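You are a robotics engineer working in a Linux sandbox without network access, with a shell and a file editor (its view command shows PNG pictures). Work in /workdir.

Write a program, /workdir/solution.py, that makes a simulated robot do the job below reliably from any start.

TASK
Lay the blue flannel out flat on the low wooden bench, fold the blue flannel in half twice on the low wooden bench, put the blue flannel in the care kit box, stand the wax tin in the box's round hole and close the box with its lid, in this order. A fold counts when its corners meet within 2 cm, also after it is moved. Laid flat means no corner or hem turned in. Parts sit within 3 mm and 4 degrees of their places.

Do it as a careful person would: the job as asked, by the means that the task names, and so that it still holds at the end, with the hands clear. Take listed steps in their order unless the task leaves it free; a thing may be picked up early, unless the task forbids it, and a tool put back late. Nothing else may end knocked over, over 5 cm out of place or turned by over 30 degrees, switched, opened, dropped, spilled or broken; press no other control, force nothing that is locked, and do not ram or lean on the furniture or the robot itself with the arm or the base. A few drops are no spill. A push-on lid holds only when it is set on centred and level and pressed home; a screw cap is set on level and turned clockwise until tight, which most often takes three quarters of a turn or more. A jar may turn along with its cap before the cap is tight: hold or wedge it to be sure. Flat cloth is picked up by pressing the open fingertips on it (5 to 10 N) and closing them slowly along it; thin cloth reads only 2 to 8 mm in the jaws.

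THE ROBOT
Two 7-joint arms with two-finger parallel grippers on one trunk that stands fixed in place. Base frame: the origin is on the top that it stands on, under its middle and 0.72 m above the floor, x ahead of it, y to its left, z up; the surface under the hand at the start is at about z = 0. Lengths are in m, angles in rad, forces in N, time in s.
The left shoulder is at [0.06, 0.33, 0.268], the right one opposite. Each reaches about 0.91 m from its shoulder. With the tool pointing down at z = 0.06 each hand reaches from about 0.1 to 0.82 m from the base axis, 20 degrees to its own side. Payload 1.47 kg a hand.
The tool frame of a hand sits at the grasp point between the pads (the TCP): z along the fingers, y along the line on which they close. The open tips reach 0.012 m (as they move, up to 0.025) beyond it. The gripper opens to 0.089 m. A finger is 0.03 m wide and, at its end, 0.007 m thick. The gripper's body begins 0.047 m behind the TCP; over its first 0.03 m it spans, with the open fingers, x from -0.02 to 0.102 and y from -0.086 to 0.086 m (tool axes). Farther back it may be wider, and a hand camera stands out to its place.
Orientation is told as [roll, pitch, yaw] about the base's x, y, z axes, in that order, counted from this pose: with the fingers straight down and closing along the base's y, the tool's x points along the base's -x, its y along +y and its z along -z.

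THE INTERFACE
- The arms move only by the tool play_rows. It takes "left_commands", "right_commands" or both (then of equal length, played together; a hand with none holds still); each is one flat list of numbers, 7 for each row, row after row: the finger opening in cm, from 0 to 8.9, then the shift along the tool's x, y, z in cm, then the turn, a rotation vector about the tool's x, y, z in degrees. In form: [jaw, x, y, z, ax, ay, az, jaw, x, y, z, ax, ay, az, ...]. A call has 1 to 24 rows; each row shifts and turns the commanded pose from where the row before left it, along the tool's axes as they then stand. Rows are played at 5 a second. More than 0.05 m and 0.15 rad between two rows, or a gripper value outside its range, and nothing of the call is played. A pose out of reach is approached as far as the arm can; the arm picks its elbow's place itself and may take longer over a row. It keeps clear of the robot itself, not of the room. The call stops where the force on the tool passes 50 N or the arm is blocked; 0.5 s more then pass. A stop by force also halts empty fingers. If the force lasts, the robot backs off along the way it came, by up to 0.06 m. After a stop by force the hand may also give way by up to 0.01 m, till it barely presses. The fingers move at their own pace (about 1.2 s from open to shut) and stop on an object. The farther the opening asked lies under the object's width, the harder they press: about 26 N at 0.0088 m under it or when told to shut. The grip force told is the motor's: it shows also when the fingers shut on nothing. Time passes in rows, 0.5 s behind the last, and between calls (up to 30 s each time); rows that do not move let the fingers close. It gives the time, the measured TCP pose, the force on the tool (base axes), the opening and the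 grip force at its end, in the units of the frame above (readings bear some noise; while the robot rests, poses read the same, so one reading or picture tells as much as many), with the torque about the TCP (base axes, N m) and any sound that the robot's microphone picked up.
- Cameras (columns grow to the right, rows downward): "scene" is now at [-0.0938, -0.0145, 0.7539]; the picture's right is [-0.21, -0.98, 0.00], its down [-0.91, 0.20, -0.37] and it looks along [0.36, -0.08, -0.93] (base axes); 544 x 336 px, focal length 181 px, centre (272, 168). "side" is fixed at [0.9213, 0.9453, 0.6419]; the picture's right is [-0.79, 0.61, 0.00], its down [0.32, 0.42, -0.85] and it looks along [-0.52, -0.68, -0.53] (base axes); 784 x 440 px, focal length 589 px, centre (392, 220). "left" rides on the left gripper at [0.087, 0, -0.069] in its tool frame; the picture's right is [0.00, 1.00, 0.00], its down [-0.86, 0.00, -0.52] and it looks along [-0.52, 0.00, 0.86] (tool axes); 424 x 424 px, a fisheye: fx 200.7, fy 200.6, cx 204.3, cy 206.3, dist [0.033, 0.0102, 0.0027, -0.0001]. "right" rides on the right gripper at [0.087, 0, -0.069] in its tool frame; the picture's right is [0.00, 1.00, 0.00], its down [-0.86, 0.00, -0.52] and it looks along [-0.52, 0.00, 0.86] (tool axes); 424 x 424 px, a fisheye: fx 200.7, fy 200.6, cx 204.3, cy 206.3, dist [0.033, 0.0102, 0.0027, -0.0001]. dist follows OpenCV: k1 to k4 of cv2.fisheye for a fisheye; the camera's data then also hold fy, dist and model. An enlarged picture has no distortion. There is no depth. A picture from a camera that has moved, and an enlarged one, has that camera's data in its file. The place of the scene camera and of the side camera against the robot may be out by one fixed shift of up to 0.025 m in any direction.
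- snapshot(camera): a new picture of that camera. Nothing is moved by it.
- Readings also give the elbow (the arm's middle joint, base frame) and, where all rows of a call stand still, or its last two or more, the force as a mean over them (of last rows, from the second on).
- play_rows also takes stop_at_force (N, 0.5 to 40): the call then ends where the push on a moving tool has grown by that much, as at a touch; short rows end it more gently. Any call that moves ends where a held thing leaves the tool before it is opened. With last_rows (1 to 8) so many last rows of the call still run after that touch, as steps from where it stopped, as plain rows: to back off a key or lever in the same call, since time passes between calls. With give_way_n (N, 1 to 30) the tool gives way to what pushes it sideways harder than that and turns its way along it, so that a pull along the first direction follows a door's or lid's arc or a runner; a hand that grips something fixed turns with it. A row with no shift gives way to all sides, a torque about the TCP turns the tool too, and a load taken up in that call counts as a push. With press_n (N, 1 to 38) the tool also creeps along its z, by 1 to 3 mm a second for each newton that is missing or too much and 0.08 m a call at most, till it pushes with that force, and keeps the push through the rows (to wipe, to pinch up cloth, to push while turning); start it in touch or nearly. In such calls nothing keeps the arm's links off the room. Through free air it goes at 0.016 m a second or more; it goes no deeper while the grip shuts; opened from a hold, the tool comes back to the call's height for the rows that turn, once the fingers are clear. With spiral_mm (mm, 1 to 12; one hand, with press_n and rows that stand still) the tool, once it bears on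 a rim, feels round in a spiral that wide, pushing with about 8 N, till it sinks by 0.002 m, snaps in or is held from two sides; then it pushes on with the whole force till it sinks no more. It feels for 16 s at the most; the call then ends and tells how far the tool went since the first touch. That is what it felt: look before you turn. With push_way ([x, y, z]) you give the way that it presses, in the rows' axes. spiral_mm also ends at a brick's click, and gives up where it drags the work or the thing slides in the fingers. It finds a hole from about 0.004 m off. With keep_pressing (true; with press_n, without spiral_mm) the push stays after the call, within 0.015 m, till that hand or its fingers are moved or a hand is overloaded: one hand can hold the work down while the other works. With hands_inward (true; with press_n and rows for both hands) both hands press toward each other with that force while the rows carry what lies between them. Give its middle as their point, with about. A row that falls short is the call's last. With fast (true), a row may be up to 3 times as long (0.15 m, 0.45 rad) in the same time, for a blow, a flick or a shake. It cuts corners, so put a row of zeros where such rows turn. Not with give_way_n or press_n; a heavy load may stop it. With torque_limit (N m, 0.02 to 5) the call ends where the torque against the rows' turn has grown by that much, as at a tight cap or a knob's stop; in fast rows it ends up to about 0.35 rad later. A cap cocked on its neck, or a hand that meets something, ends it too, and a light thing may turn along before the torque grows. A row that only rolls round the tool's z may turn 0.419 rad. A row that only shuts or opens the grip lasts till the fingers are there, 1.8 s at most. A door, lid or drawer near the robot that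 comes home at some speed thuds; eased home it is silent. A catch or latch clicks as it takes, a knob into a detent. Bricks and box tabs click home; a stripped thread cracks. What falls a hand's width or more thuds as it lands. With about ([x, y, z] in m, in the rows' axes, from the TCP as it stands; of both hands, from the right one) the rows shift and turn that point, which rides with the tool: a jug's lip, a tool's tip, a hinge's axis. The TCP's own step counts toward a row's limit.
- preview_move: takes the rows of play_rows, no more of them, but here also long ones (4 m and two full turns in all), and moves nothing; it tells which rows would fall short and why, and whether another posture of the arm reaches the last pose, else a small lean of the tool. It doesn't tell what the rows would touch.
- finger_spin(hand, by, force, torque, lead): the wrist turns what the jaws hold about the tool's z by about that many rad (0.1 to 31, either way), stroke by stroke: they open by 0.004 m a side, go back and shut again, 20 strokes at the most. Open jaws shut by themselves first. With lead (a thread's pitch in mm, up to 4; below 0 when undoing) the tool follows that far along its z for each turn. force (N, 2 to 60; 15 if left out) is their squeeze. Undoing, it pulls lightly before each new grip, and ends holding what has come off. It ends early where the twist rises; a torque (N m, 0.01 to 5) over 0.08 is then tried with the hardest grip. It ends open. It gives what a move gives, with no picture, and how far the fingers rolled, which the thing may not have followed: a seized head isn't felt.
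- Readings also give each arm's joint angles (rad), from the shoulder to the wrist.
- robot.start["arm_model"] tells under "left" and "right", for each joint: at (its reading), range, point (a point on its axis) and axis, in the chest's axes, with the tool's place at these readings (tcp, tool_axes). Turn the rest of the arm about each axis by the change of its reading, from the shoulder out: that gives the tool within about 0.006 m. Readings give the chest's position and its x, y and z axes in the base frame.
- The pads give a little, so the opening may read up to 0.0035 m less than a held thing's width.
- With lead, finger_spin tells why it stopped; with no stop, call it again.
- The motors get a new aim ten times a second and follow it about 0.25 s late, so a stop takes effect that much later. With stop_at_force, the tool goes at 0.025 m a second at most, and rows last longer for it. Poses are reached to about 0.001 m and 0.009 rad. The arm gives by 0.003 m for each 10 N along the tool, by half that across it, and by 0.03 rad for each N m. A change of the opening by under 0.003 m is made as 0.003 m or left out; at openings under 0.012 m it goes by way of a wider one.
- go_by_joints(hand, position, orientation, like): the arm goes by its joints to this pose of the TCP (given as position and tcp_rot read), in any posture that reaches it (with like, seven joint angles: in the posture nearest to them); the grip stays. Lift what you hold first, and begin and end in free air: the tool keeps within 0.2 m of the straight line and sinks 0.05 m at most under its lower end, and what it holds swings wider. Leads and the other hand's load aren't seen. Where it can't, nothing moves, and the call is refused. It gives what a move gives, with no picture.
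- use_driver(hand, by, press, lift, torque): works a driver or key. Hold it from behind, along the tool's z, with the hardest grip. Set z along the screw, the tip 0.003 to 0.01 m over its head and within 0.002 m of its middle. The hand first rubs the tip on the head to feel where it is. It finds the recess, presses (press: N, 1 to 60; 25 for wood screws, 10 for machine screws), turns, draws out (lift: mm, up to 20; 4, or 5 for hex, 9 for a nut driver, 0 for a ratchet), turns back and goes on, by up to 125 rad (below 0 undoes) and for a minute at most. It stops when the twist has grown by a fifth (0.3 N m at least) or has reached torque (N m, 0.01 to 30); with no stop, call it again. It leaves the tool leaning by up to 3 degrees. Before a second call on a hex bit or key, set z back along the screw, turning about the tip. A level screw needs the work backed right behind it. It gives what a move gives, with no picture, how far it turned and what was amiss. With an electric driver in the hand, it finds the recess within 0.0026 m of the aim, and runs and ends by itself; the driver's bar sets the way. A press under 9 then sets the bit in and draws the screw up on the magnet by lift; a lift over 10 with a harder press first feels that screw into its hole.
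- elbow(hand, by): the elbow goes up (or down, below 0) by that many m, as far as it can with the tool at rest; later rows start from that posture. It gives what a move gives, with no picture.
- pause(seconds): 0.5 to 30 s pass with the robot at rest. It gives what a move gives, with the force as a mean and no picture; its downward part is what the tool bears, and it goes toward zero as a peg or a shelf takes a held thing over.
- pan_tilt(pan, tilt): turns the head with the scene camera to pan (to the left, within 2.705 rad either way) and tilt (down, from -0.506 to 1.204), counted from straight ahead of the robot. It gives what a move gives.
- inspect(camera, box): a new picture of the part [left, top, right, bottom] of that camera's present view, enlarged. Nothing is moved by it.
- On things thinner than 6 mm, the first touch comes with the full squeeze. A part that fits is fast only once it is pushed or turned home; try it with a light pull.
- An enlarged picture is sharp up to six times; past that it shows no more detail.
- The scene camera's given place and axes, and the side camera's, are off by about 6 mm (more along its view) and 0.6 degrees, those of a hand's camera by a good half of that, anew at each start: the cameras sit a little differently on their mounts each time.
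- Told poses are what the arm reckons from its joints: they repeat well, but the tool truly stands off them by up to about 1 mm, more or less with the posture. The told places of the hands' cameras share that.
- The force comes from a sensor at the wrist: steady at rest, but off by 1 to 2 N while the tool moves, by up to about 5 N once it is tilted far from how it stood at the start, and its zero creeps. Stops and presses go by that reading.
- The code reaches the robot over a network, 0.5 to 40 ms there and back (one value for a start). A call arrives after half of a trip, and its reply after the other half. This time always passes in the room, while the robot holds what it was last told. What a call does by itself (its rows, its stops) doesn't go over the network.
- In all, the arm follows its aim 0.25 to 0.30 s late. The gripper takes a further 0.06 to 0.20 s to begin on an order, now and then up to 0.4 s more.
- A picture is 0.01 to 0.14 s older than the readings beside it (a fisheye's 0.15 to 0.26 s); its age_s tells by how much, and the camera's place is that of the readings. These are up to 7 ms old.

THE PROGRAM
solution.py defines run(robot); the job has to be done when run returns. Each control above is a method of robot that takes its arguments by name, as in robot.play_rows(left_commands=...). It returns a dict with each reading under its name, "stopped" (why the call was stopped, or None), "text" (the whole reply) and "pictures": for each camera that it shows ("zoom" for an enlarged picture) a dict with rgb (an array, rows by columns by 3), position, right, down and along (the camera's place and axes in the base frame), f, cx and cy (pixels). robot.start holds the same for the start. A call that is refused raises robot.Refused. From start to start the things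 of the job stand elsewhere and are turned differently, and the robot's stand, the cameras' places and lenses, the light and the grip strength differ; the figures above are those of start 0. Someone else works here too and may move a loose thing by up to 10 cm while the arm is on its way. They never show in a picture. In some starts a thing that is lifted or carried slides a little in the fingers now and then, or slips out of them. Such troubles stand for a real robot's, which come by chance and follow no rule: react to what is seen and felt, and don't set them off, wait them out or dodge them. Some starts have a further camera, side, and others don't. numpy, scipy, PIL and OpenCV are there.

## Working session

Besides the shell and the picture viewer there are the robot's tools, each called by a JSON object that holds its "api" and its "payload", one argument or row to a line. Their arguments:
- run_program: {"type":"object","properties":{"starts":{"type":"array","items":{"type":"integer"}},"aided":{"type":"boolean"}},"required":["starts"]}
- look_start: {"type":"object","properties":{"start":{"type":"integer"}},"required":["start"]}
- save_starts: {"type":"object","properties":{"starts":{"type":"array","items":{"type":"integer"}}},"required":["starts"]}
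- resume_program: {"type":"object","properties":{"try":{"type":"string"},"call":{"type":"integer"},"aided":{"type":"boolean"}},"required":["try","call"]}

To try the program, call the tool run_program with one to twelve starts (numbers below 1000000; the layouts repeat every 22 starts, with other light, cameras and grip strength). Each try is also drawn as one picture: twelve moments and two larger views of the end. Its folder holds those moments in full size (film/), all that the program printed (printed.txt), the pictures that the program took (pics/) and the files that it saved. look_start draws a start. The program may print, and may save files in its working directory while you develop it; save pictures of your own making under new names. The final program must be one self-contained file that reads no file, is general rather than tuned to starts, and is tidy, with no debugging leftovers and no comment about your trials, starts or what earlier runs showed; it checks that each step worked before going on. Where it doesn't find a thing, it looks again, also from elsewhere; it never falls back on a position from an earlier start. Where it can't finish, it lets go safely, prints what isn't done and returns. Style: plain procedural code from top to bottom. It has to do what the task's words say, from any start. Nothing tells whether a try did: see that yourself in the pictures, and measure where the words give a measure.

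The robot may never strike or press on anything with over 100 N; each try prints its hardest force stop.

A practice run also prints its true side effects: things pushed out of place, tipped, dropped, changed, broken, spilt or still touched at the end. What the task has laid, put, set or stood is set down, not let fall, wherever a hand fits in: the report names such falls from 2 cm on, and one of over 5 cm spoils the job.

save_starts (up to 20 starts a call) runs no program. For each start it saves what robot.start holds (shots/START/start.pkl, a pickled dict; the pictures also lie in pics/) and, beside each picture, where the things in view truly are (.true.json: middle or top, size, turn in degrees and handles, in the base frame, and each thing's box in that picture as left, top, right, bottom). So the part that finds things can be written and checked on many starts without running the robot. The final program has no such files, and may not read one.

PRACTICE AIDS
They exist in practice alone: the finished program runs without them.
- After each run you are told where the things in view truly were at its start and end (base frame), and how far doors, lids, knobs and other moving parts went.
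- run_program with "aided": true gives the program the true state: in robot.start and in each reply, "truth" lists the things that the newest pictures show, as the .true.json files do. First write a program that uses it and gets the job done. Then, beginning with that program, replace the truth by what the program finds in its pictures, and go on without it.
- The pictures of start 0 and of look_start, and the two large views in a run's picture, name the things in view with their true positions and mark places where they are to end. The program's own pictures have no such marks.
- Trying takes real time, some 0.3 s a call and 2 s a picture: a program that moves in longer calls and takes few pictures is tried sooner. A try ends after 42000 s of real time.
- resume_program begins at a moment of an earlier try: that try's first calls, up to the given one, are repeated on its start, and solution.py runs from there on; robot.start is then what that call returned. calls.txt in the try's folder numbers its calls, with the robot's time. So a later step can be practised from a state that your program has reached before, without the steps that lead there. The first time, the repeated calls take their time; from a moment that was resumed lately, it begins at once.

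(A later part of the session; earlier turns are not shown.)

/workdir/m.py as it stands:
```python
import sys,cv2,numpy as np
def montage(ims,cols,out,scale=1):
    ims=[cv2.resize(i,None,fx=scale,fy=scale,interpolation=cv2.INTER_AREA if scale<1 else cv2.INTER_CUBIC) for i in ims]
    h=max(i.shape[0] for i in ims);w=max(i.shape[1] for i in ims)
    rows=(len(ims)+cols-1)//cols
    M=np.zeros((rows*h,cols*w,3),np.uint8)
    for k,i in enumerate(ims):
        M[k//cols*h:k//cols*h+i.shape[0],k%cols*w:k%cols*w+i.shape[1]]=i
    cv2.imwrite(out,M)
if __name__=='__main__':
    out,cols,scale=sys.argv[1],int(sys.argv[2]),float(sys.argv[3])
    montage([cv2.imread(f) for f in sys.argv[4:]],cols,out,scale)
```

```bash
cd /workdir; cat src/clothact.py src/rigidact.py
```

```text
# ---------------------------------------------------------------- handling the flannel

def must(stopped):
    if stopped:
        raise Trouble(stopped)


def holds(hand):
    return width(hand) > 0.0008


def come_down(grips):
    """From above onto the flannel, ready to stop at anything hard."""
    must(move({hand: changed(g, z=0.05) for hand, g in grips.items()}))
    must(move(grips, step=0.01, stop_at_force=12))


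def pinch(grips, press=7):
    """Presses the open fingertips on the cloth and shuts them along it."""
    come_down(grips)
    play({hand: [g] * 3 + list(np.linspace(g, changed(g, jaw=0), 5)[1:]) for hand, g in grips.items()}, press_n=press)
    for _ in range(2):
        if min(ROBOT[hand + "_grasp_force"] for hand in grips) < 15:
            call("pause", seconds=0.6)
    for hand in grips:
        show("pinched", hand)
    STAT.append("/".join("%s%.1f" % (hand[0], width(hand) * 1000) for hand in grips))


def let_go(hands, opening=0.035, way=(0.0, 0.0), press=0):
    """Opens the fingers and draws the hands up. With a press, the opening fingers flatten what they held."""
    ends = {hand: changed(measured(hand), jaw=opening) for hand in hands}
    if press:
        play({hand: [measured(hand)] * 3 + list(np.linspace(measured(hand), p, 4)[1:]) for hand, p in ends.items()}, press_n=press)
    else:
        move(ends, rest=1)
    move({hand: [changed(p, xy=p[:2] + 0.5 * np.asarray(way), z=max(p[2], 0.035)), leaned(hand, changed(p, xy=p[:2] + way, z=0.1, toward=(0, 0)))]
          for hand, p in ends.items()}, step=[0.015, 0.04])


def corner_grip(tip, yaw, opening, inset):
    """The grip across a corner's diagonal, or along its hem if that is known, with the hand turned about this way."""
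    if "hem" in tip:
        inward = left_of(tip["hem"]) * np.sign(cross(tip["hem"], tip["inward"]))
        point, along = tip["point"] + 0.013 * tip["hem"] + (inset + V["hem"]) * inward, tip["hem"]
    else:
        point, along = tip["point"] + inset * tip["inward"], tip["inward"]
    return pose(point, 0.007, yaw + wrap(angle_of(along) - yaw, np.pi), opening)


def see_tip(hand, tip):
    """Looks at a corner again, with the camera of the hand that is to take it."""
    TAG[0] = "again"
    travel({hand: best_turn(hand, look_pose(tip["point"], 0.22, measured(hand)[3], ahead=0.05, jaw=0.04), 2 * np.pi)}, rest=2)
    pic = picture(hand)
    if not MOUNT[hand].any():
        calibrate(hand, ROBOT["bench pictures"] + [pic], tip["point"])
    TAG[0] = "tip"
    view = cloth_view(enlarged(pic, np.c_[rectangle(tip["point"], 0, (0.12, 0.12)), [0] * 4]), tip["point"], 0.1)
    found = tips_of(view) if view else []
    c = np.array(truth("blue flannel")["own_corners"][tip["k"]])
    near = min(found, key=lambda t: np.linalg.norm(t["point"] - c[:2])) if found else None
    log("again", hand, "was", tip["point"], "true", c, near)
    return dict(tip, point=c[:2], inward=near["inward"] if near and np.linalg.norm(near["point"] - c[:2]) < 0.015 else tip["inward"])


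def take_corner(hand, tip, yaw, look_first):
    for k, (opening, inset) in enumerate(((0.04, 0.016), (0.05, 0.02), (0.06, 0.026))):
        if k or look_first:
            tip = see_tip(hand, tip)
        grip = corner_grip(tip, yaw, opening, inset)
        travel({hand: changed(grip, z=0.1)})
        pinch({hand: grip})
        if 0.0018 < width(hand) < 0.008:
            return
        let_go([hand], opening, press=3)
    raise Trouble("the %s hand caught no corner" % hand)


def spread_plan(tips, body, first):
    """The paths of both hands from two neighbouring corners till the flannel lies at the work place; None if there are none."""
    left, right = (tips[hand]["point"] for hand in HANDS)
    across, apart = unit(left - right), np.linalg.norm(left - right)
    trailing = 1 if cross(across, body - (left + right) / 2) > 0 else -1
    centre, along = work_place(trailing)
    back = trailing * left_of(along)
    line = centre - back * (SIDE / 2 - 0.012)
    start = line + back * (SIDE + 0.03)
    paths = {}
    for hand, sign in zip(HANDS, (1, -1)):
        grip = corner_grip(tips[hand], 0, 0.04, 0.016)
        yaw = angle_of(tips[hand].get("hem", tips[hand]["inward"]))
        grip = changed(grip, yaw=yaw)
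        splay = 0 if "hem" in tips[hand] else np.pi / 4
        end_yaw = yaw + wrap(angle_of(-sign * across) - yaw) + wrap(angle_of(along) - angle_of(across)) - sign * trailing * splay
        held = changed(grip, xy=grip[:2] + max(0.24 - apart, 0) * sign * across * (hand == first), z=0.06, jaw=0)
        taking = [grip, held, held] if hand == first else [changed(grip, z=0.6), changed(grip, z=0.1), grip]
        paths[hand] = taking + [changed(held, xy=held[:2] - sign * across * 0.01, z=0.12), pose(start + sign * along * 0.11, SIDE + 0.015, end_yaw, 0),
                                pose(line + sign * along * 0.125, 0.01, end_yaw, 0)]
    paths = best_turns(paths)
    return paths and {"paths": paths, "centre": centre, "along": along, "back": back, "start": start, "line": line}


def pull_taut(tops, middle, along):
    """Moves the hands apart till the hem between them pulls; returns half their distance."""
    pulls = []
    for half in np.arange(0.114, 0.15, 0.004):
        move({hand: leaned(hand, changed(tops[hand], xy=middle + sign * along * half)) for hand, sign in zip(HANDS, (1, -1))})
        pulls.append((np.array(ROBOT["right_wrist_force"]) - ROBOT["left_wrist_force"])[:2] @ along / 2)
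        if pulls[-1] > V["taut"] or not all(map(holds, HANDS)):
            break
    log("span", 2 * half, np.round(pulls, 2))
    STAT.append("span%.0f" % (2000 * half))
    return half - 0.002 * (pulls[-1] > 2)


def spread(tips, first, plan):
    """Takes the flannel by two corners, pulls its hem straight and lays it out."""
    paths, along, back = plan["paths"], plan["along"], plan["back"]
    second = HANDS[first == "left"]
    travel({first: changed(paths[first][0], z=0.1), second: parked(second, paths[second][1])})
    take_corner(first, tips[first], paths[first][0][3], False)
    pulled = np.linalg.norm((paths[first][1] - paths[first][0])[:2]) > 0.001
    if pulled:
        must(move({first: [changed(measured(first), z=0.03), paths[first][1]]}, step=0.02))
    take_corner(second, tips[second], paths[second][1][3], pulled)
    ends = {hand: measured(hand) for hand in HANDS}
    middle = (ends["left"][:2] + ends["right"][:2]) / 2
    apart = np.linalg.norm(ends["left"][:2] - ends["right"][:2])
    must(move({hand: changed(p, xy=middle + (p[:2] - middle) * min(apart - 0.015, 0.24) / apart, z=0.12) for hand, p in ends.items()}, step=0.025))
    if not all(map(holds, HANDS)):
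        raise Trouble("a corner slipped out of the fingers")
    tops = {hand: paths[hand][4] for hand in HANDS}
    move({hand: leaned(hand, top) for hand, top in tops.items()})
    half = pull_taut(tops, plan["start"], along)
    spy("taut", np.r_[plan["start"], 0.2], 0.32)
    down = {hand: [leaned(hand, changed(tops[hand], xy=plan["line"] + back * behind + sign * along * half, z=z))
                   for behind, z in ((SIDE - 0.02, SIDE - 0.02), (0.035, 0.02), (0, 0.007))] for hand, sign in zip(HANDS, (1, -1))}
    if move(down, step=0.03):
        must(move({hand: path[-1] for hand, path in down.items()}, step=0.03))
    let_go(HANDS, 0.04, -0.01 * back, press=3)
    AT["flannel"] = AT["work"] = plan["centre"]


def draw_out(tip, anchor):
    """Drags the flannel by one corner over the free bench, till all of it is clear of the anchor."""
    grip = corner_grip(tip, angle_of(tip["inward"]), 0.04, 0.016)
    ends = anchor + 0.37 * heading(np.radians(np.arange(0, 360, 5))).T
    room = np.minimum(clearance(ends[:, None] + rectangle((0, 0), 0, (0.14, 0.14))), reach_room("left", ends))
    end = ends[(np.minimum(room, 0.03) - 0.05 * np.linalg.norm(ends - grip[:2], axis=1)).argmax()]
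    way = unit(end - anchor)
    yaw = grip[3] + wrap(angle_of(-way) - grip[3])
    path = best_turn("left", [grip, changed(grip, z=0.05, jaw=0), pose(end, 0.04, yaw, 0), pose(end - 0.01 * way, 0.008, yaw, 0)])
    log("draw out", path, room.max())
    travel({"left": changed(path[0], z=0.1), "right": parked("right", measured("right"))})
    take_corner("left", tip, path[0][3], False)
    must(move({"left": path[1:]}, step=0.025))
    let_go(["left"], 0.04, 0.01 * way, press=3)
    AT["flannel"] = end - 0.15 * way


def smooth(corners, pair):
    """Strokes two corners outward under the shut fingertips."""
    pair = max((pair, pair[::-1]), key=lambda p: pair_room(corners[p[0]], corners[p[1]]))
    paths = {}
    for hand, k in zip(HANDS, pair):
        out = unit(corners[k] - corners.mean(0))
        strokes = [pose(corners[k] + s * out, 0.007, angle_of(out) + np.pi / 2, 0) for s in np.arange(-0.014, 0.014, 0.003)]
        strokes = [p for p in strokes if finger_room(p) > 0.002]
        if strokes:
            paths[hand] = [strokes[0], strokes[-1]]
    paths = best_turns(paths) if len(paths) == 2 else {hand: best_turn(hand, path) for hand, path in paths.items()}
    if paths:
        travel({hand: changed(paths[hand][0], z=0.08) if hand in paths else parked(hand, measured(hand)) for hand in HANDS})
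        come_down({hand: path[0] for hand, path in paths.items()})
        play({hand: [path[0]] * 4 + list(np.linspace(path[0], path[1], 6)[1:]) for hand, path in paths.items()}, press_n=4)
        move({hand: changed(measured(hand), z=0.1) for hand in paths})


def laying(p, way, hang, floor=0.0):
    """The path on which hanging cloth is laid out along way, trailing behind the fingers, to end at the pose p."""
    steps = ((hang + 0.085, hang + 0.03), (hang - 0.005, hang - 0.015), (0.03, 0.02), (0.0, 0.009))
    return [changed(p, xy=p[:2] - behind * way, z=z + floor, jaw=0) for behind, z in steps]


def fold(points, way, opening, middle, tag):
    """Pinches the flannel on the line of the fold, lifts it till both halves hang, and lays them down together around middle."""
    shift = middle + way * (SIDE / 4 - 0.005) - np.mean(list(points.values()), 0)
    paths = {}
    for hand, point in points.items():
        grip = pose(point, 0.007, angle_of(way) + np.pi / 2, opening)
        down = laying(changed(grip, xy=point + shift), way, V["hang"])
        paths[hand] = [grip, changed(grip, z=down[0][2], jaw=0)] + down
    paths = best_turns(paths) if len(paths) == 2 else {hand: best_turn(hand, path) for hand, path in paths.items()}
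    travel({hand: changed(paths[hand][0], z=0.1) if hand in paths else parked(hand, measured(hand)) for hand in HANDS})
    pinch({hand: path[0] for hand, path in paths.items()})
    if not all(map(holds, paths)):
        raise Trouble("the fingers caught nothing")
    must(move({hand: path[1:3] for hand, path in paths.items()}, step=0.025, rest=2))
    spy(tag + " top", np.mean([path[2][:3] for path in paths.values()], 0) - [0, 0, 0.08], 0.2)
    must(move({hand: path[3:] for hand, path in paths.items()}, step=0.02))
    spy(tag + " landed", np.r_[middle, 0.01], 0.18)
    let_go(paths, 0.03, 0.015 * way)
    AT["flannel"] = middle


def fold_first(corners):
    mids = (corners + np.roll(corners, -1, 0)) / 2
    options = []
    for k, sign in product(range(4), (1, -1)):
        along = unit(mids[k] - mids[k - 2])
        way = sign * left_of(along)
        room = min(pair_room(*(middle + np.outer((0.135, -0.135), along))) for middle in (mids.mean(0), AT["work"] - 0.15 * way, AT["work"] + 0.07 * way))
        options.append((room, k, sign))
    _, k, sign = max(options)
    along = unit(mids[k] - mids[k - 2])
    way = sign * left_of(along)
    fold({"left": mids[k] - 0.012 * along, "right": mids[k - 2] + 0.012 * along}, way, 0.045, AT["work"], "f1")
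    return way


def fold_second(corners):
    sides = np.roll(corners, -1, 0) - corners
    k = np.linalg.norm(sides, axis=1).argmax()
    along = unit(sides[k] - sides[k - 2])
    way = max((along, -along), key=lambda way: min(reach_room("left", AT["work"] + s * way) for s in (-0.15, 0.09)))
    fold({"left": corners.mean(0)}, way, V["open2"], AT["work"], "f2")
    return way


def into_box(corners, way):
    """Takes the folded flannel by the middle of its last crease, which lies toward way, and lays it on the felt."""
    mids = (corners + np.roll(corners, -1, 0)) / 2
    crease = mids[(mids @ way).argmax()]
    inward = unit(corners.mean(0) - crease)
    grip = pose(crease + 0.019 * inward, 0.009, angle_of(inward) + np.pi / 2, 0.05)
    forward = -left_of(heading(AT["box"][2]))
    end = AT["box"][:2] + forward * (0.035 + V["end"])
    options = []
    for turn in wrap(angle_of(-forward) - angle_of(inward)) + 2 * np.pi * np.arange(-1, 2):
        down = laying(changed(grip, xy=end, yaw=grip[3] + turn), forward, V["hang"] - 0.01, INSERT - 0.002)
        up = [changed(grip, z=0.03, jaw=0), changed(grip, xy=grip[:2] + 0.08 * inward, z=0.13, jaw=0), changed(grip, xy=grip[:2] + 0.08 * inward, z=0.21, jaw=0)]
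        path = best_turn("left", [leaned("left", p) for p in [grip] + up + [changed(down[0], z=0.21)] + down])
        options.append((30 * min(wrist_room("left", path), 0.3) - abs(turn), turn, path))
    path = max(options)[2]
    travel({"left": changed(path[0], z=0.1), "right": parked("right", measured("right"))})
    pinch({"left": path[0]})
    if not holds("left"):
        raise Trouble("the fingers caught nothing")
    must(move({"left": path[1:6]}, step=[0.02, 0.02, 0.03, 0.03, 0.02], turn=0.12, rest=2))
    spy("over box", path[5][:3] - [0, 0, 0.07], 0.22)
    must(move({"left": path[6:]}, step=0.02))
    spy("in box", np.r_[end - 0.05 * forward, 0.03], 0.18)
    let_go(["left"], 0.035, press=V["boxpress"])
    AT["flannel"] = end - 0.05 * forward

# ---------------------------------------------------------------- handling the tin and the lid

def grasp(grip, least, most):
    """Comes down on a thing, shuts the left hand on it and checks its width."""
    must(move({"left": changed(grip, z=grip[2] + 0.028)}))
    must(move({"left": grip}, step=0.01, stop_at_force=8))
    move({"left": changed(grip, jaw=0)}, rest=2)
    show("grasped", "left")
    if not least < width("left") < most:
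        raise Trouble("the fingers missed")


def seat(goal, spiral, tag):
    """Lowers what the left hand holds to the goal, and feels for the way in if it meets an edge."""
    must(move({"left": changed(goal, z=goal[2] + 0.012)}, step=0.02, rest=1))
    move({"left": changed(goal, z=goal[2] - 0.004)}, step=0.002, stop_at_force=4)
    show(tag + " touch %.4f" % (measured("left")[2] - goal[2]), "left")
    STAT.append("%s touch%.1f" % (tag, 1000 * (measured("left")[2] - goal[2])))
    if measured("left")[2] > goal[2] + 0.002:
        play({"left": [measured("left")] * 3}, press_n=8, spiral_mm=spiral)
        log(ROBOT["text"].split("\n")[-3:])
        show(tag + " spiral", "left")
        STAT.append("spiral%.1f" % (1000 * (measured("left")[2] - goal[2])))


def release(opening):
    p = changed(measured("left"), jaw=opening)
    move({"left": p}, rest=2)
    move({"left": leaned("left", changed(p, z=p[2] + 0.07, toward=(0, 0)))}, step=0.02)


def ring(place, radius):
    return placed(place, circle_edges(radius)[0])


def see_hole(pic):
    centre = placed(AT["box"], HOLE)
    hole = np.r_[centre[:2], 0, centre[2], 0, 0]
    TAG[0] = "hole"
    hole, share = fit_hole([enlarged(pic, ring(hole, 0.042))], hole)
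    log("hole", hole, share, "from box", centre)
    return hole


def stand_tin():
    toward_mast = angle_of(-AT["tin"][:2])
    yaw = best_turn("left", pose(AT["tin"], 0.1, toward_mast, OPEN), 2 * np.pi)[3]
    pic = locate("tin", yaw, ahead=0.08)
    TAG[0] = "tin close"
    AT["tin"], share = fit_tin([enlarged(pic, ring(AT["tin"], 0.045))], AT["tin"])
    check("tin", AT["tin"], share)
    grip = pose(AT["tin"], 0.013, yaw, 0.078)
    must(move({"left": changed(grip, z=0.07)}))
    grasp(grip, 0.046, 0.056)
    must(move({"left": changed(measured("left"), z=0.15)}, step=0.03))
    TAG[0] = "tin held"
    picture("left")
    yaw = best_turn("left", pose(AT["box"], 0.1, AT["box"][2] + np.pi / 2, 0), 2 * np.pi)[3]
    locate("box", yaw)
    hole = see_hole(look_down(placed(AT["box"], HOLE), 0.2, yaw, ahead=0.0))
    goal = pose(hole, grip[2] + FLOOR, yaw, 0)
    must(move({"left": changed(goal, z=0.09)}, rest=2))
    TAG[0] = "tin over"
    picture("left")
    seat(goal, 5, "tin")
    release(0.07)
    pic = look_down(hole, 0.2, yaw, ahead=0.0)
    TAG[0] = "tin stood"
    tin, share = fit_tin([enlarged(pic, ring(hole, 0.045))], np.r_[hole[:2], 0, TIN_TOP + FLOOR, 0, 0])
    check("tin", tin, share)
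    STAT.append("tin off %.1f" % (1000 * np.linalg.norm(tin[:2] - hole[:2])))


def lid_turns():
    """The hand's yaws at the lid and at the box, with the lid's short side along the hand's x."""
    options = []
    for k, m in product(range(-4, 3), range(-4, 3)):
        path = [pose(AT["lid"], 0.1, AT["lid"][2] + k * np.pi, 0), pose(AT["box"], 0.1, AT["box"][2] + m * np.pi, 0)]
        options.append((10 * min(wrist_room("left", path), 0.9) - abs(path[1][3] - path[0][3]), path[0][3], path[1][3]))
    return max(options)[1:]


def close_box():
    locate("box", lid_turns()[1])
    locate("lid", lid_turns()[0])
    yaw, end_yaw = lid_turns()
    grip = pose(AT["lid"], LID_TOP + 0.005, yaw, 0.06)
    travel({"left": changed(grip, z=0.11)}, rest=2)
    TAG[0] = "lid close"
    lid, share = fit_lid([picture("left")], AT["lid"])
    check("lid", lid, share)
    grip = changed(grip, xy=lid)
    grasp(grip, 0.012, 0.028)
    rest = lid[3]
    away = unit(lid[:2] - SHOULDER["right"]) * 0.04
    must(move({"left": [changed(grip, z=0.06, jaw=0), changed(grip, xy=lid[:2] + away, z=0.13, jaw=0)]}, step=0.02))
    over = leaned("left", pose(AT["box"], 0.13, end_yaw, 0))
    must(move({"left": changed(over, xy=over[:2] + 0.17 * heading(end_yaw), z=0.28, toward=(0, 0))}, step=0.03, turn=0.1, rest=2) if V["strip"] else None)
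    if V["strip"]:
        TAG[0] = "strip"
        picture("left")
    must(move({"left": changed(over, z=0.1, toward=(0, 0))}, step=0.03, turn=0.1, rest=2))
    hand = measured("left")
    TAG[0] = "lid held"
    held, share = fit_lid([picture("left")], np.r_[hand[:2], lid[2] + hand[3] - yaw, hand[2] - grip[2] + rest, 0, 0])
    log("held", held, share, "hand", hand)
    check("lid", held, share)
    held_axes = (placed(held, np.eye(3)) - placed(held, [0, 0, 0])).T
    turn = Rot.from_euler("z", held[2] + wrap(AT["box"][2] - held[2], np.pi)).as_matrix() @ held_axes.T
    tip = np.r_[AT["box"][:2], RIM + LID_TOP - LIP] + turn @ (hand[:3] - placed(held, [0, 0, 0]))
    goal = pose_of(tip, turn @ tool_axes(hand), hand[3], 0)
    log("goal", goal)
    seat(goal, 5, "lid")
    release(0.05)
    pic = look_down(AT["box"], 0.33, end_yaw)
    TAG[0] = "lid on"
    lid, share = fit_lid([pic], np.r_[AT["box"][:3], RIM + LID_TOP - LIP, 0, 0], range(6))
    check("lid", lid, share)
    STAT.append("lid off %.1f z%.1f" % (1000 * np.linalg.norm(lid[:2] - AT["box"][:2]), 1000 * lid[3]))
```

{"api": "run_program", "payload": {
  "starts": [6,9,14,15,16,17,18,19,20,21,0,7],
  "aided": true
}}

```text
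start 6: the program ran to its end; ended at 372 s after 222 calls; force stops 0; side effects: none; picture: runs/008_start6/film.png
truly, at the start (base frame, m): blue flannel middle [0.403, 0.004, 0.016], its own corners [[0.372, -0.074, 0.001], [0.463, -0.011, 0.002], [0.434, 0.118, 0.001], [0.284, -0.06, 0.001]], 35% lying open; low wooden bench top [0.332, 0.134, 0.0], turned 45.0 degrees; care kit box inside top [0.746, 0.194, 0.005], turned 45.0 degrees; red wax tin middle [0.157, -0.056, 0.016], turned 46.0 degrees; maple box lid middle [0.31, -0.206, 0.019], turned 157.0 degrees
truly, at the end (base frame, m): blue flannel middle [0.404, 0.119, 0.006], its own corners [[0.25, 0.114, 0.004], [0.397, -0.041, 0.001], [0.604, 0.109, 0.005], [0.409, 0.276, 0.006]], 73% lying open; low wooden bench top [0.332, 0.134, 0.0], turned 45.0 degrees; care kit box inside top [0.746, 0.194, 0.005], turned 45.0 degrees; red wax tin middle [0.289, 0.019, 0.016], turned 61.0 degrees; maple box lid middle [0.721, 0.219, 0.056], turned -135.0 degrees; care kit box middle [0.721, 0.219, 0.022], turned 45.0 degrees
0 0.0 0.7 True 0 0.136 0.05 0.05 0 0
draw pair23 l3.2 pair23 l2.7 r2.5 span244 flat[248 255 269 282 371 373] o0.80 z33
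 pair10h r2.7 l0.0 l11.2 l3.5 span284 flat[186 265 293 297 351 386] o0.83 z19
 pair23h l3.2 r2.5 span276 flat[158 247 286 296 310 388] o0.79 z20
 pair21 l3.2 r1.5 r3.5 span228 flat[214 227 256 257 317 354] o0.73 z35
 not flat a hand was stopped on its way: stopped in row 5 (left hand): the held thing left the tool; the comma lid touch-0.4 lid off 1.3 z47.8 real 3183

start 9: the program ran to its end; ended at 183 s after 106 calls; force stops 0; side effects: none; picture: runs/008_start9/film.png
truly, at the start (base frame, m): blue flannel middle [0.452, 0.018, 0.017], its own corners [[0.446, -0.073, 0.01], [0.518, 0.008, 0.001], [0.46, 0.121, 0.001], [0.353, -0.056, 0.002]], 30% lying open; low wooden bench top [0.297, 0.17, 0.0], turned 45.0 degrees; care kit box inside top [0.711, 0.23, 0.005], turned 45.0 degrees; red wax tin middle [0.13, -0.007, 0.016], turned 59.0 degrees; maple box lid middle [0.264, -0.189, 0.018], turned -18.0 degrees; care kit box middle [0.686, 0.254, 0.022], turned 45.0 degrees
truly, at the end (base frame, m): blue flannel middle [0.337, 0.202, 0.001], its own corners [[0.328, -0.007, 0.002], [0.542, 0.191, 0.002], [0.342, 0.41, 0.003], [0.128, 0.208, 0.002]], 99% lying open; low wooden bench top [0.297, 0.17, 0.0], turned 45.0 degrees; care kit box inside top [0.71, 0.229, 0.005], turned 45.0 degrees; red wax tin middle [0.13, -0.007, 0.016], turned 59.0 degrees; maple box lid middle [0.692, 0.246, 0.059], turned 44.0 degrees; care kit box middle [0.685, 0.254, 0.022], turned 45.0 degrees
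1 0.006 0.7 False 0 0.136 0.06 0.05 0 1
pair23 l3.2 r0.0 r2.9 span244 flat[271 275 277 293 390 398] o0.90 z26
 a hand was stopped on its way: the left hand fell short a hand was stopped on its way: the left hand fell short lid touch6.7 spiral-0.3 lid off 8.2 z53.0 real 1493

start 14: the program ran to its end; ended at 358 s after 210 calls; force stops 0; side effects: none; picture: runs/008_start14/film.png
truly, at the start (base frame, m): blue flannel middle [0.415, 0.028, 0.018], its own corners [[0.378, -0.056, 0.002], [0.477, 0.006, 0.002], [0.456, 0.149, 0.001], [0.29, -0.001, 0.003]], 34% lying open; low wooden bench top [0.297, 0.17, 0.0], turned 45.0 degrees; care kit box inside top [0.711, 0.23, 0.005], turned 45.0 degrees; red wax tin middle [0.133, -0.009, 0.016], turned 32.0 degrees; maple box lid middle [0.234, -0.159, 0.018], turned 126.0 degrees; care kit box middle [0.686, 0.254, 0.022], turned 45.0 degrees
truly, at the end (base frame, m): blue flannel middle [0.688, 0.262, 0.018], its own corners [[0.608, 0.229, 0.024], [0.616, 0.322, 0.008], [0.602, 0.198, 0.006], [0.642, 0.251, 0.007]], 32% lying open; low wooden bench top [0.297, 0.17, 0.0], turned 45.0 degrees; care kit box inside top [0.71, 0.23, 0.005], turned 45.0 degrees; red wax tin middle [0.133, -0.009, 0.016], turned 32.0 degrees; maple box lid middle [0.685, 0.255, 0.056], turned -135.0 degrees; care kit box middle [0.686, 0.255, 0.022], turned 45.0 degrees
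2 -0.004 1.5 True 0 0.136 0.05 0.05 3 0
draw pair23 l2.7 pair23 l4.2 r1.1 r2.7 span236 flat[253 273 287 295 376 406] o0.89 z29
 pair10h r2.7 l2.7 span284 flat[280 290 291 295 404 413] o0.98 z12
 smooth[290 295 296 296 411 421] o0.99 z7
 l2.7/r2.7 fold1[  7   9 289 293 297 301] o0.51 z13
 l3.0 fold2[35 57 67 70 71 93] o0.28 z31
 l4.2 boxed[ 35  44  66  74  95 124] o0.32 z49
 could not measure the tin lid touch-0.1 lid off 0.6 z48.0 real 2899

start 15: the program ran to its end; ended at 452 s after 254 calls; force stops 0; side effects: none; picture: runs/008_start15/film.png
truly, at the start (base frame, m): blue flannel middle [0.386, 0.048, 0.017], its own corners [[0.338, -0.012, 0.004], [0.444, 0.015, 0.002], [0.451, 0.122, 0.014], [0.267, 0.028, 0.005]], 29% lying open; low wooden bench top [0.297, 0.17, 0.0], turned 45.0 degrees; care kit box inside top [0.711, 0.23, 0.005], turned 45.0 degrees; red wax tin middle [0.126, -0.04, 0.016], turned 70.0 degrees; maple box lid middle [0.284, -0.179, 0.018], turned 112.0 degrees
truly, at the end (base frame, m): blue flannel middle [0.349, 0.264, 0.003], its own corners [[0.315, 0.077, 0.001], [0.522, 0.268, 0.001], [0.354, 0.462, 0.003], [0.161, 0.249, 0.002]], 82% lying open; low wooden bench top [0.297, 0.17, 0.0], turned 45.0 degrees; care kit box inside top [0.711, 0.23, 0.005], turned 45.0 degrees; red wax tin middle [0.615, 0.324, 0.021], turned 28.0 degrees; maple box lid middle [0.729, 0.303, 0.062], turned 55.0 degrees; care kit box middle [0.686, 0.255, 0.022], turned 45.0 degrees
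3 0.0 1.5 False 1 0.136 0.06 0.05 3 1
draw pair23 l3.7 pair23 l2.8 r0.0 r2.8 span252 flat[229 283 286 294 380 391] o0.86 z33
 pair10h l2.8 r2.8 span284 flat[269 275 291 298 399 404] o0.93 z16
 smooth[272 280 287 288 372 423] o0.86 z19
 pair23h r2.8 l2.8 span276 flat[249 255 291 297 376 398] o0.89 z14
 smooth[252 260 295 295 376 404] o0.88 z13
 pair23h l2.8 r2.8 the left hand fell short flat[248 251 292 295 377 393] o0.89 z15
 smooth[231 257 282 287 362 387] o0.82 z21
 not flat stopped in row 5 (left hand): the held thing left the tool; the commanded pose is now the measured o the left hand fell short real 3400

start 16: the program ran to its end; ended at 314 s after 178 calls; force stops 0; side effects: none; picture: runs/008_start16/film.png
truly, at the start (base frame, m): blue flannel middle [0.466, 0.123, 0.018], its own corners [[0.442, 0.03, 0.017], [0.528, 0.11, 0.002], [0.445, 0.237, 0.001], [0.373, 0.084, 0.002]], 25% lying open; low wooden bench top [0.297, 0.17, 0.0], turned 45.0 degrees; care kit box inside top [0.711, 0.23, 0.005], turned 45.0 degrees; red wax tin middle [0.122, -0.017, 0.016], turned 72.0 degrees; maple box lid middle [0.218, -0.18, 0.018], turned 143.0 degrees
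truly, at the end (base frame, m): blue flannel middle [0.397, 0.212, 0.008], its own corners [[0.418, 0.278, 0.001], [0.556, 0.115, 0.006], [0.45, 0.361, 0.006], [0.259, 0.307, 0.001]], 54% lying open; low wooden bench top [0.297, 0.17, 0.0], turned 45.0 degrees; care kit box inside top [0.707, 0.233, 0.005], turned 45.0 degrees; red wax tin middle [0.122, -0.017, 0.016], turned 72.0 degrees; maple box lid middle [0.682, 0.259, 0.056], turned -135.0 degrees; care kit box middle [0.682, 0.258, 0.022], turned 45.0 degrees
4 0.006 0.7 True 1 0.136 0.05 0.05 0 0
pair23 l3.9 r0.9 r2.7 span228 flat[ 55 100 155 233 251 315] o0.39 z45
 pair12 l0.9 l0.0 l1.2 the left hand caught no corner flat[ 54 104 158 232 241 281] o0.38 z36
 pair12 l2.4 r4.8 span228 flat[ 43 134 177 224 226 269] o0.39 z49
 pair10 l3.6 r2.1 span228 flat[ 89 162 199 214 268 354] o0.54 z30
 not flat could not measure the tin lid touch2.6 spiral-4.5 lid off 7.0 z49.4 real 2611

start 17: the program ran to its end; ended at 313 s after 185 calls; force stops 0; side effects: none; picture: runs/008_start17/film.png
truly, at the start (base frame, m): blue flannel middle [0.455, 0.062, 0.017], its own corners [[0.452, -0.009, 0.001], [0.529, 0.059, 0.002], [0.454, 0.166, 0.004], [0.364, 0.005, 0.003]], 30% lying open; low wooden bench top [0.297, 0.17, 0.0], turned 45.0 degrees; care kit box inside top [0.711, 0.23, 0.005], turned 45.0 degrees; red wax tin middle [0.112, -0.021, 0.016], turned 51.0 degrees; maple box lid middle [0.25, -0.18, 0.018], turned 116.0 degrees
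truly, at the end (base frame, m): blue flannel middle [0.463, 0.004, 0.006], its own corners [[0.408, 0.009, 0.001], [0.639, 0.078, 0.001], [0.364, 0.14, 0.01], [0.342, -0.055, 0.001]], 56% lying open; low wooden bench top [0.297, 0.17, 0.0], turned 45.0 degrees; care kit box inside top [0.711, 0.23, 0.005], turned 45.0 degrees; red wax tin middle [0.112, -0.021, 0.016], turned 51.0 degrees; maple box lid middle [0.686, 0.254, 0.056], turned -135.0 degrees; care kit box middle [0.686, 0.254, 0.022], turned 45.0 degrees
5 -0.004 0.7 False 1 0.136 0.06 0.05 0 1
pair23 l2.6 r1.3 r2.3 span252 flat[201 268 273 284 335 388] o0.80 z33
 pair10h r3.3 l2.0 span284 flat[161 263 273 290 321 365] o0.74 z30
 pair10 l3.3 r2.6 span260 flat[127 254 260 262 288 366] o0.71 z26
 pair10 l3.3 r2.6 span244 flat[ 92 138 196 241 282 325] o0.56 z23
 not flat could not measure the tin lid touch0.3 lid off 0.9 z49.4 real 3002

start 18: the program ran to its end; ended at 293 s after 170 calls; force stops 0; side effects: none; picture: runs/008_start18/film.png
truly, at the start (base frame, m): blue flannel middle [0.408, 0.036, 0.02], its own corners [[0.391, -0.051, 0.009], [0.468, 0.023, 0.003], [0.429, 0.147, 0.001], [0.32, -0.008, 0.003]], 30% lying open; low wooden bench top [0.297, 0.17, 0.0], turned 45.0 degrees; care kit box inside top [0.711, 0.23, 0.005], turned 45.0 degrees; red wax tin middle [0.12, -0.018, 0.016], turned 53.0 degrees; maple box lid middle [0.208, -0.213, 0.018], turned -135.0 degrees
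truly, at the end (base frame, m): blue flannel middle [0.698, 0.219, 0.012], its own corners [[0.688, 0.317, 0.013], [0.668, 0.308, 0.012], [0.649, 0.299, 0.015], [0.643, 0.304, 0.016]], 27% lying open; low wooden bench top [0.297, 0.17, 0.0], turned 45.0 degrees; care kit box inside top [0.711, 0.23, 0.005], turned 45.0 degrees; red wax tin middle [0.12, -0.018, 0.016], turned 53.0 degrees; maple box lid middle [0.208, -0.213, 0.018], turned -135.0 degrees
6 0.0 1.5 True 0 0.136 0.05 0.05 3 0
pair23 l3.1 r0.0 r2.8 span252 flat[232 274 280 290 376 385] o0.84 z29
 pair10h r2.8 l2.5 span284 flat[283 287 289 293 400 414] o0.95 z14
 smooth[293 295 295 296 412 422] o1.00 z7
 l2.8/r2.8 fold1[  5   8 291 295 298 302] o0.51 z13
 l3.1 fold2[10 23 25 30 47 51] o0.27 z39
 l3.1 boxed[ 8 20 22 25 42 46] o0.27 z43
 stopped in row 2 (left hand): the force on the tool changed by as much as was asked; the commanded p a hand was stopped on its way: the left hand fell short real 2588

start 19: the program ran to its end; ended at 284 s after 164 calls; force stops 0; side effects: none; picture: runs/008_start19/film.png
truly, at the start (base frame, m): blue flannel middle [0.397, 0.089, 0.02], its own corners [[0.34, 0.014, 0.004], [0.447, 0.05, 0.002], [0.472, 0.181, 0.001], [0.303, 0.084, 0.003]], 30% lying open; low wooden bench top [0.297, 0.17, 0.0], turned 45.0 degrees; care kit box inside top [0.711, 0.23, 0.005], turned 45.0 degrees; red wax tin middle [0.146, -0.015, 0.016], turned 47.0 degrees; maple box lid middle [0.211, -0.225, 0.018], turned 46.0 degrees
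truly, at the end (base frame, m): blue flannel middle [0.433, 0.041, 0.004], its own corners [[0.415, -0.143, 0.001], [0.626, 0.048, 0.001], [0.469, 0.215, 0.001], [0.262, 0.007, 0.001]], 80% lying open; low wooden bench top [0.297, 0.17, 0.0], turned 45.0 degrees; care kit box inside top [0.711, 0.23, 0.005], turned 45.0 degrees; red wax tin middle [0.146, -0.015, 0.016], turned 47.0 degrees; maple box lid middle [0.211, -0.225, 0.018], turned 46.0 degrees
7 0.006 1.5 False 0 0.136 0.06 0.05 3 1
pair23 l2.7 r2.3 span260 flat[207 262 271 284 350 371] o0.80 z43
 pair10h r2.3 l2.3 span276 flat[211 245 288 296 340 398] o0.84 z20
 pair23h l2.1 r2.7 span292 flat[161 225 276 294 300 379] o0.80 z20
 pair10h l2.7 r2.7 span276 flat[214 229 285 293 362 366] o0.80 z27
 not flat could not measure the tin a hand was stopped on its way: the left hand fell short real 2527

start 20: the program ran to its end; ended at 360 s after 217 calls; force stops 0; side effects: none; picture: runs/008_start20/film.png
truly, at the start (base frame, m): blue flannel middle [0.401, -0.029, 0.021], its own corners [[0.386, -0.108, 0.004], [0.452, -0.028, 0.002], [0.402, 0.101, 0.001], [0.32, -0.087, 0.003]], 32% lying open; low wooden bench top [0.297, 0.099, 0.0], turned 45.0 degrees; care kit box inside top [0.711, 0.159, 0.005], turned 45.0 degrees; red wax tin middle [0.13, -0.08, 0.016], turned 69.0 degrees; maple box lid middle [0.244, -0.212, 0.018], turned -50.0 degrees; care kit box middle [0.686, 0.184, 0.022], turned 45.0 degrees
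truly, at the end (base frame, m): blue flannel middle [0.352, 0.137, 0.004], its own corners [[0.332, -0.054, 0.001], [0.515, 0.171, 0.001], [0.34, 0.325, 0.003], [0.161, 0.134, 0.002]], 84% lying open; low wooden bench top [0.297, 0.099, 0.0], turned 45.0 degrees; care kit box inside top [0.711, 0.159, 0.005], turned 45.0 degrees; red wax tin middle [0.615, 0.255, 0.021], turned 57.0 degrees; maple box lid middle [0.686, 0.185, 0.056], turned -135.0 degrees; care kit box middle [0.686, 0.184, 0.022], turned 45.0 degrees
8 -0.004 0.7 True 0 0.136 0.05 0.05 0 0
draw pair23 l2.5 pair23 l2.8 r0.0 r2.8 span236 flat[206 269 273 275 333 387] o0.83 z34
 pair23h r2.5 l2.8 span260 flat[223 281 287 289 360 402] o0.87 z20
 pair10h r2.5 l2.5 span284 flat[261 266 267 282 369 390] o0.88 z20
 smooth[268 273 293 295 387 411] o0.95 z19
 pair23h r2.5 l2.8 span228 flat[233 254 262 290 356 379] o0.84 z17
 not flat tin touch0.2 tin off 0.6 lid touch1.0 lid off 1.4 z49.4 real 2705

start 21: the program ran to its end; ended at 180 s after 108 calls; force stops 4, the hardest at 61 N; side effects: none; picture: runs/008_start21/film.png
truly, at the start (base frame, m): blue flannel middle [0.394, 0.021, 0.018], its own corners [[0.355, -0.051, 0.008], [0.46, -0.01, 0.002], [0.412, 0.144, 0.001], [0.301, -0.01, 0.003]], 28% lying open; low wooden bench top [0.297, 0.17, 0.0], turned 45.0 degrees; care kit box inside top [0.711, 0.23, 0.005], turned 45.0 degrees; red wax tin middle [0.124, -0.025, 0.016], turned 36.0 degrees; maple box lid middle [0.22, -0.213, 0.018], turned -141.0 degrees
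truly, at the end (base frame, m): blue flannel middle [0.327, -0.053, 0.01], its own corners [[0.24, 0.077, 0.001], [0.315, -0.184, 0.012], [0.387, -0.11, 0.001], [0.279, 0.01, 0.001]], 38% lying open; low wooden bench top [0.297, 0.17, 0.0], turned 45.0 degrees; care kit box inside top [0.711, 0.23, 0.005], turned 45.0 degrees; red wax tin middle [0.124, -0.025, 0.016], turned 36.0 degrees; maple box lid middle [0.22, -0.213, 0.018], turned -141.0 degrees; black tuner washer middle [0.198, -0.156, -0.242], turned 45.0 degrees; tuner nut middle [0.237, -0.117, -0.247], turned 45.0 degrees; chrome tuner middle [0.145, -0.209, -0.223], turned 135.0 degrees
9 0.0 0.7 False 1 0.136 0.06 0.05 0 1
pair23 l2.4 r2.4 span276 flat[ 75 119 127 217 247 343] o0.33 z31
 pair30 r2.4 l2.9 span228 flat[ 97 104 157 179 254 282] o0.35 z37
 pair21 r1.9 a hand was stopped on its way: the left hand fell short a hand was stopped on its way: stopped in row 2 (left hand): the force on the tool passed its limit  a hand was stopped on its way: stopped in row 2 (right hand): the force on the tool passed its limit a hand was stopped on its way: stopped in row 2 (left hand): the force on the tool passed its limit  real 1675

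start 0: the program ran to its end; ended at 343 s after 185 calls; force stops 0; side effects: none; picture: runs/008_start0/film.png
truly, at the start (base frame, m): blue flannel middle [0.418, 0.038, 0.019], its own corners [[0.378, -0.034, 0.003], [0.475, 0.015, 0.002], [0.465, 0.14, 0.003], [0.331, 0.003, 0.003]], 28% lying open; low wooden bench top [0.297, 0.099, 0.0], turned 45.0 degrees; care kit box inside top [0.711, 0.159, 0.005], turned 45.0 degrees; red wax tin middle [0.146, -0.088, 0.016], turned 47.0 degrees; maple box lid middle [0.263, -0.256, 0.018], turned 51.0 degrees; care kit box middle [0.686, 0.184, 0.022], turned 45.0 degrees
truly, at the end (base frame, m): blue flannel middle [0.457, 0.13, 0.011], its own corners [[0.327, 0.243, 0.008], [0.433, 0.067, 0.007], [0.599, 0.025, 0.011], [0.387, 0.198, 0.002]], 36% lying open; low wooden bench top [0.297, 0.099, 0.0], turned 45.0 degrees; care kit box inside top [0.715, 0.157, 0.005], turned 45.0 degrees; red wax tin middle [0.619, 0.25, 0.021], turned 31.0 degrees; maple box lid middle [0.688, 0.181, 0.056], turned 45.0 degrees; care kit box middle [0.69, 0.181, 0.022], turned 45.0 degrees
10 0.006 1.5 True 1 0.136 0.05 0.05 3 0
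pair23 l3.2 r2.6 span260 flat[242 277 279 292 369 400] o0.83 z29
 pair10h l2.9 r2.9 span284 flat[221 231 291 294 364 375] o0.88 z13
 pair23h r2.9 l2.9 span276 flat[195 230 277 294 344 367] o0.82 z18
 pair21 l2.9 r1.9 span228 flat[ 75 139 171 205 274 349] o0.36 z44
 not flat tin touch7.8 spiral4.8 tin off 4.9 lid touch11.5 spiral1.9 lid off 3.1 z47.4 real 2752

start 7: the program ran to its end; ended at 218 s after 138 calls; force stops 0; side effects: none; picture: runs/008_start7/film.png
truly, at the start (base frame, m): blue flannel middle [0.428, 0.034, 0.019], its own corners [[0.406, -0.042, 0.001], [0.485, 0.033, 0.002], [0.453, 0.134, 0.003], [0.337, -0.018, 0.003]], 28% lying open; low wooden bench top [0.297, 0.17, 0.0], turned 45.0 degrees; care kit box inside top [0.711, 0.23, 0.005], turned 45.0 degrees; red wax tin middle [0.124, -0.022, 0.016], turned 55.0 degrees; maple box lid middle [0.24, -0.205, 0.018], turned 54.0 degrees; care kit box middle [0.686, 0.254, 0.022], turned 45.0 degrees
truly, at the end (base frame, m): blue flannel middle [0.684, 0.231, 0.015], its own corners [[0.688, 0.33, 0.006], [0.695, 0.31, 0.019], [0.565, 0.271, 0.03], [0.572, 0.275, 0.025]], 30% lying open; low wooden bench top [0.297, 0.17, 0.0], turned 45.0 degrees; care kit box inside top [0.711, 0.23, 0.005], turned 45.0 degrees; red wax tin middle [0.124, -0.022, 0.016], turned 55.0 degrees; maple box lid middle [0.319, -0.156, 0.018], turned 59.0 degrees
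11 -0.004 1.5 False 1 0.136 0.06 0.05 3 1
pair23 l2.6 r2.3 span260 flat[274 279 284 294 394 405] o0.90 z25
 smooth[292 292 292 293 402 424] o0.95 z10
 l3.3/r2.6 fold1[  8   9 290 296 298 305] o0.50 z13
 l11.6 fold2[ 17 100 109 112 126 141] o0.31 z40
 l3.3 boxed[  9  25 128 130 136 139] o0.30 z45
 could not measure the tin the fingers missed real 1916
```

```bash
cd /workdir; cat ov.py; cat dev.py; ls runs/008_start18 runs/008_start18/pics | head -80
```

```text
# views of tagged pictures: ov.py out tagregex cols height rundirs...   (overhead views are square, zooms cropped to 4:3)
import re
exec(open('/workdir/dev.py').read())
out,rx,cols,H=sys.argv[1:5]; ims=[]; H=int(H)
half=float(os.environ.get('HALF',0.24))
for d in sys.argv[5:]:
    for e in events(d):
        if not re.search(rx,e['tag']): continue
        p=evpic(e)
        if e['camera'] in('left','right') and p.get('model')=='fisheye':
            t=etruth(e,'blue flannel'); c=t['centre'] if t else on_plane(p,np.array([p['cx'],p['cy']-90.]),0)
            cell=2*half/H
            im,valid,_=top_view(p,c,half*4/3,0.002,cell); im=disp(im*1.15)
            if t:
                for k,q in enumerate(t['own_corners']): cv2.circle(im,dpx(c,half*4/3,q,cell),2,(0,0,255),-1); cv2.putText(im,str(k),dpx(c,half*4/3,q,cell),0,.5,(0,255,255),1)
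            m=(im.shape[0]-H)//2; im=im[m:m+H]
        else:
            im=p['rgb'][...,::-1]; h,w=im.shape[:2]; m=max((w-h*4//3)//2,0); im=cv2.resize(im[:,m:w-m],(H*4//3,H),interpolation=cv2.INTER_AREA)
        ims.append(label(im,d.split('start')[-1]+' '+e['tag']+' %.0f'%e['clock']))
montage(ims,int(cols),out,1)
import glob,json,sys,pickle,os,time
from m import montage
for _f in ('head','vis','clothvis','motion','rigid','plan'):
    if os.path.exists(f'/workdir/src/{_f}.py'): exec(open(f'/workdir/src/{_f}.py').read())
np.set_printoptions(precision=4,suppress=True,linewidth=170)
def log(*a): print(*a)
def loadpic(f,camera=None):
    p=json.load(open(f.replace('.png','.json')))
    for k in('position','right','down','along'):p[k]=np.array(p[k])
    p['rgb']=cv2.imread(f)[...,::-1].copy()
    p['camera']=camera or f.split('_')[-1][:-4]
    return p
def load(i):
    s=pickle.load(open(f'/workdir/shots/{i}/start.pkl','rb'));th={}
    for f in glob.glob(f'/workdir/shots/{i}/pics/*.true.json'):
        for t in json.load(open(f))['things']: th[t['name']]=t
    for k,p in s['pictures'].items(): p['camera']=k
    return s,th
def events(d):
    ev=pickle.load(open(glob.glob(d+'/**/events.pkl',recursive=True)[0],'rb'))
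    fs=[f for f in sorted(glob.glob(d+'/pics/*.png')) if not os.path.basename(f).startswith('000_')]
    fs=fs[-len(ev):] if len(fs)>len(ev) and 'resum' in d else fs
    for e,f in zip(ev,fs): e['file']=f
    return ev
def evpic(e):
    MOUNT.update(e['mount']); return loadpic(e['file'],e['camera'])
def etruth(e,name):
    for t in e['truth'] or []:
        if t['name']==name: return t
def disp(im): return np.ascontiguousarray(np.clip(im,0,255).astype(np.uint8)[::-1,::-1,::-1])
def dpx(c,half,P,cell=0.001): return (int(round((c[1]+half-P[1])/cell-.5)),int(round((c[0]+half-P[0])/cell-.5)))
def label(im,t):
    im=np.ascontiguousarray(im); cv2.putText(im,t,(3,16),0,.55,(0,0,0),3); cv2.putText(im,t,(3,16),0,.55,(255,255,255),1); return im
runs/008_start18:
calls.txt
events.pkl
film
film.png
log.txt
pics
printed.txt
solution.py

runs/008_start18/pics:
000_left.json
000_left.png
000_right.json
000_right.png
000_scene.json
000_scene.png
000_side.json
000_side.png
006_left.json
006_left.png
008_left.json
008_left.png
011_left.json
011_left.png
016_left.json
016_left.png
018_left.json
018_left.png
019_zoom.json
019_zoom.png
022_left.json
022_left.png
023_zoom.json
023_zoom.png
025_left.json
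025_left.png
026_zoom.json
026_zoom.png
028_left.json
028_left.png
029_zoom.json
029_zoom.png
034_left.json
034_left.png
046_right.json
046_right.png
047_zoom.json
047_zoom.png
057_right.json
057_right.png
058_zoom.json
058_zoom.png
073_zoom.json
073_zoom.png
082_left.json
082_left.png
108_zoom.json
108_zoom.png
116_left.json
116_left.png
133_left.json
133_left.png
143_zoom.json
143_zoom.png
145_zoom.json
145_zoom.png
152_left.json
152_left.png
161_zoom.json
161_zoom.png
163_zoom.json
163_zoom.png
168_left.json
168_left.png
170_left.json
170_left.png
178_zoom.json
178_zoom.png
180_zoom.json
```

View /workdir/runs/008_start18/film.png

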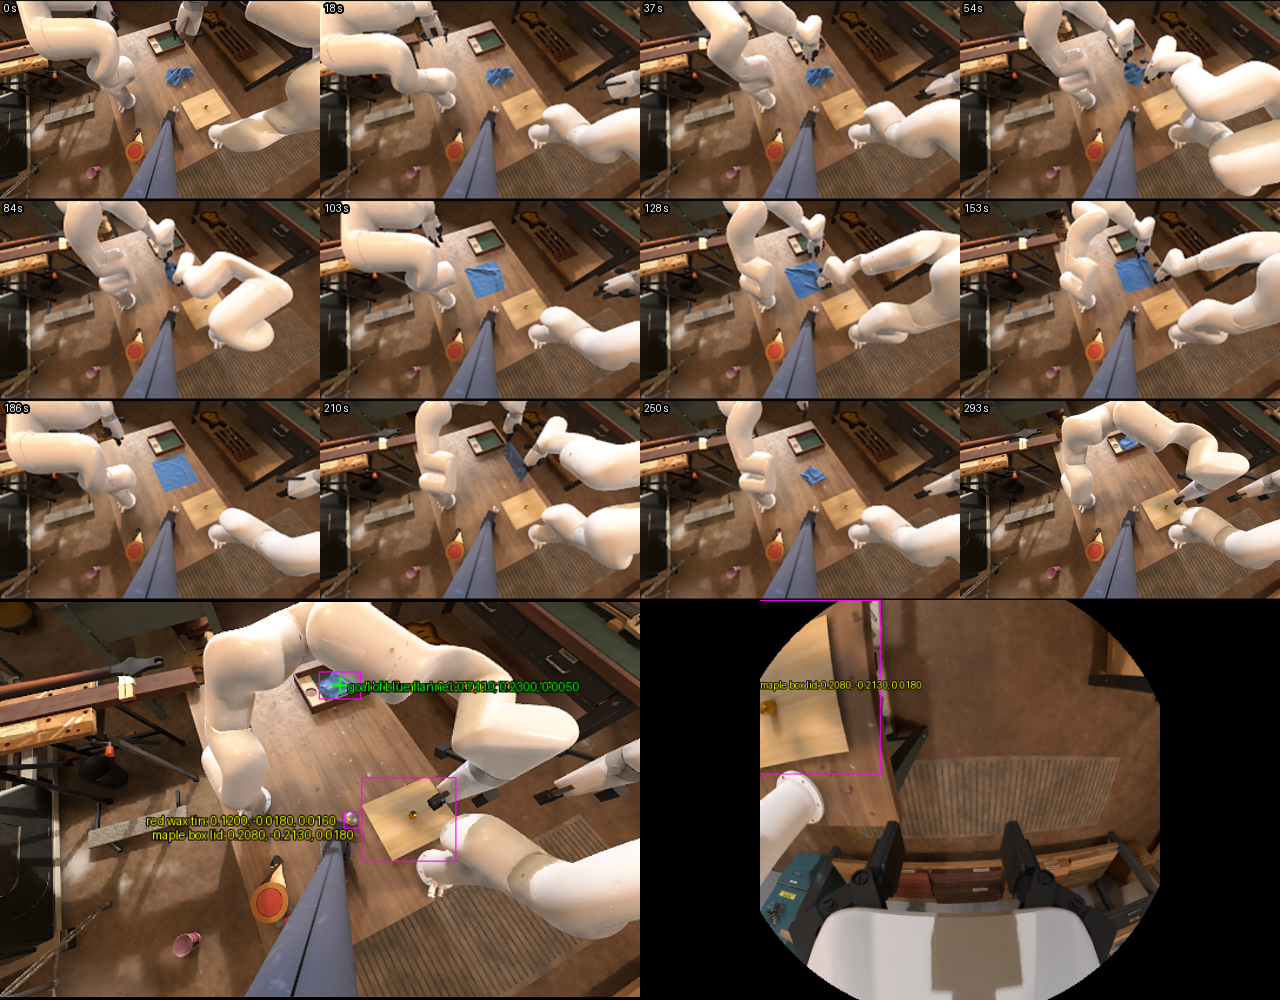

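```bash
cd /workdir; python3 ov.py v/a.png '^(flat|smooth)$' 6 240 runs/008_start{6,9,14,15,17,18,19,20,0,7}
```

```text
(no output)
```

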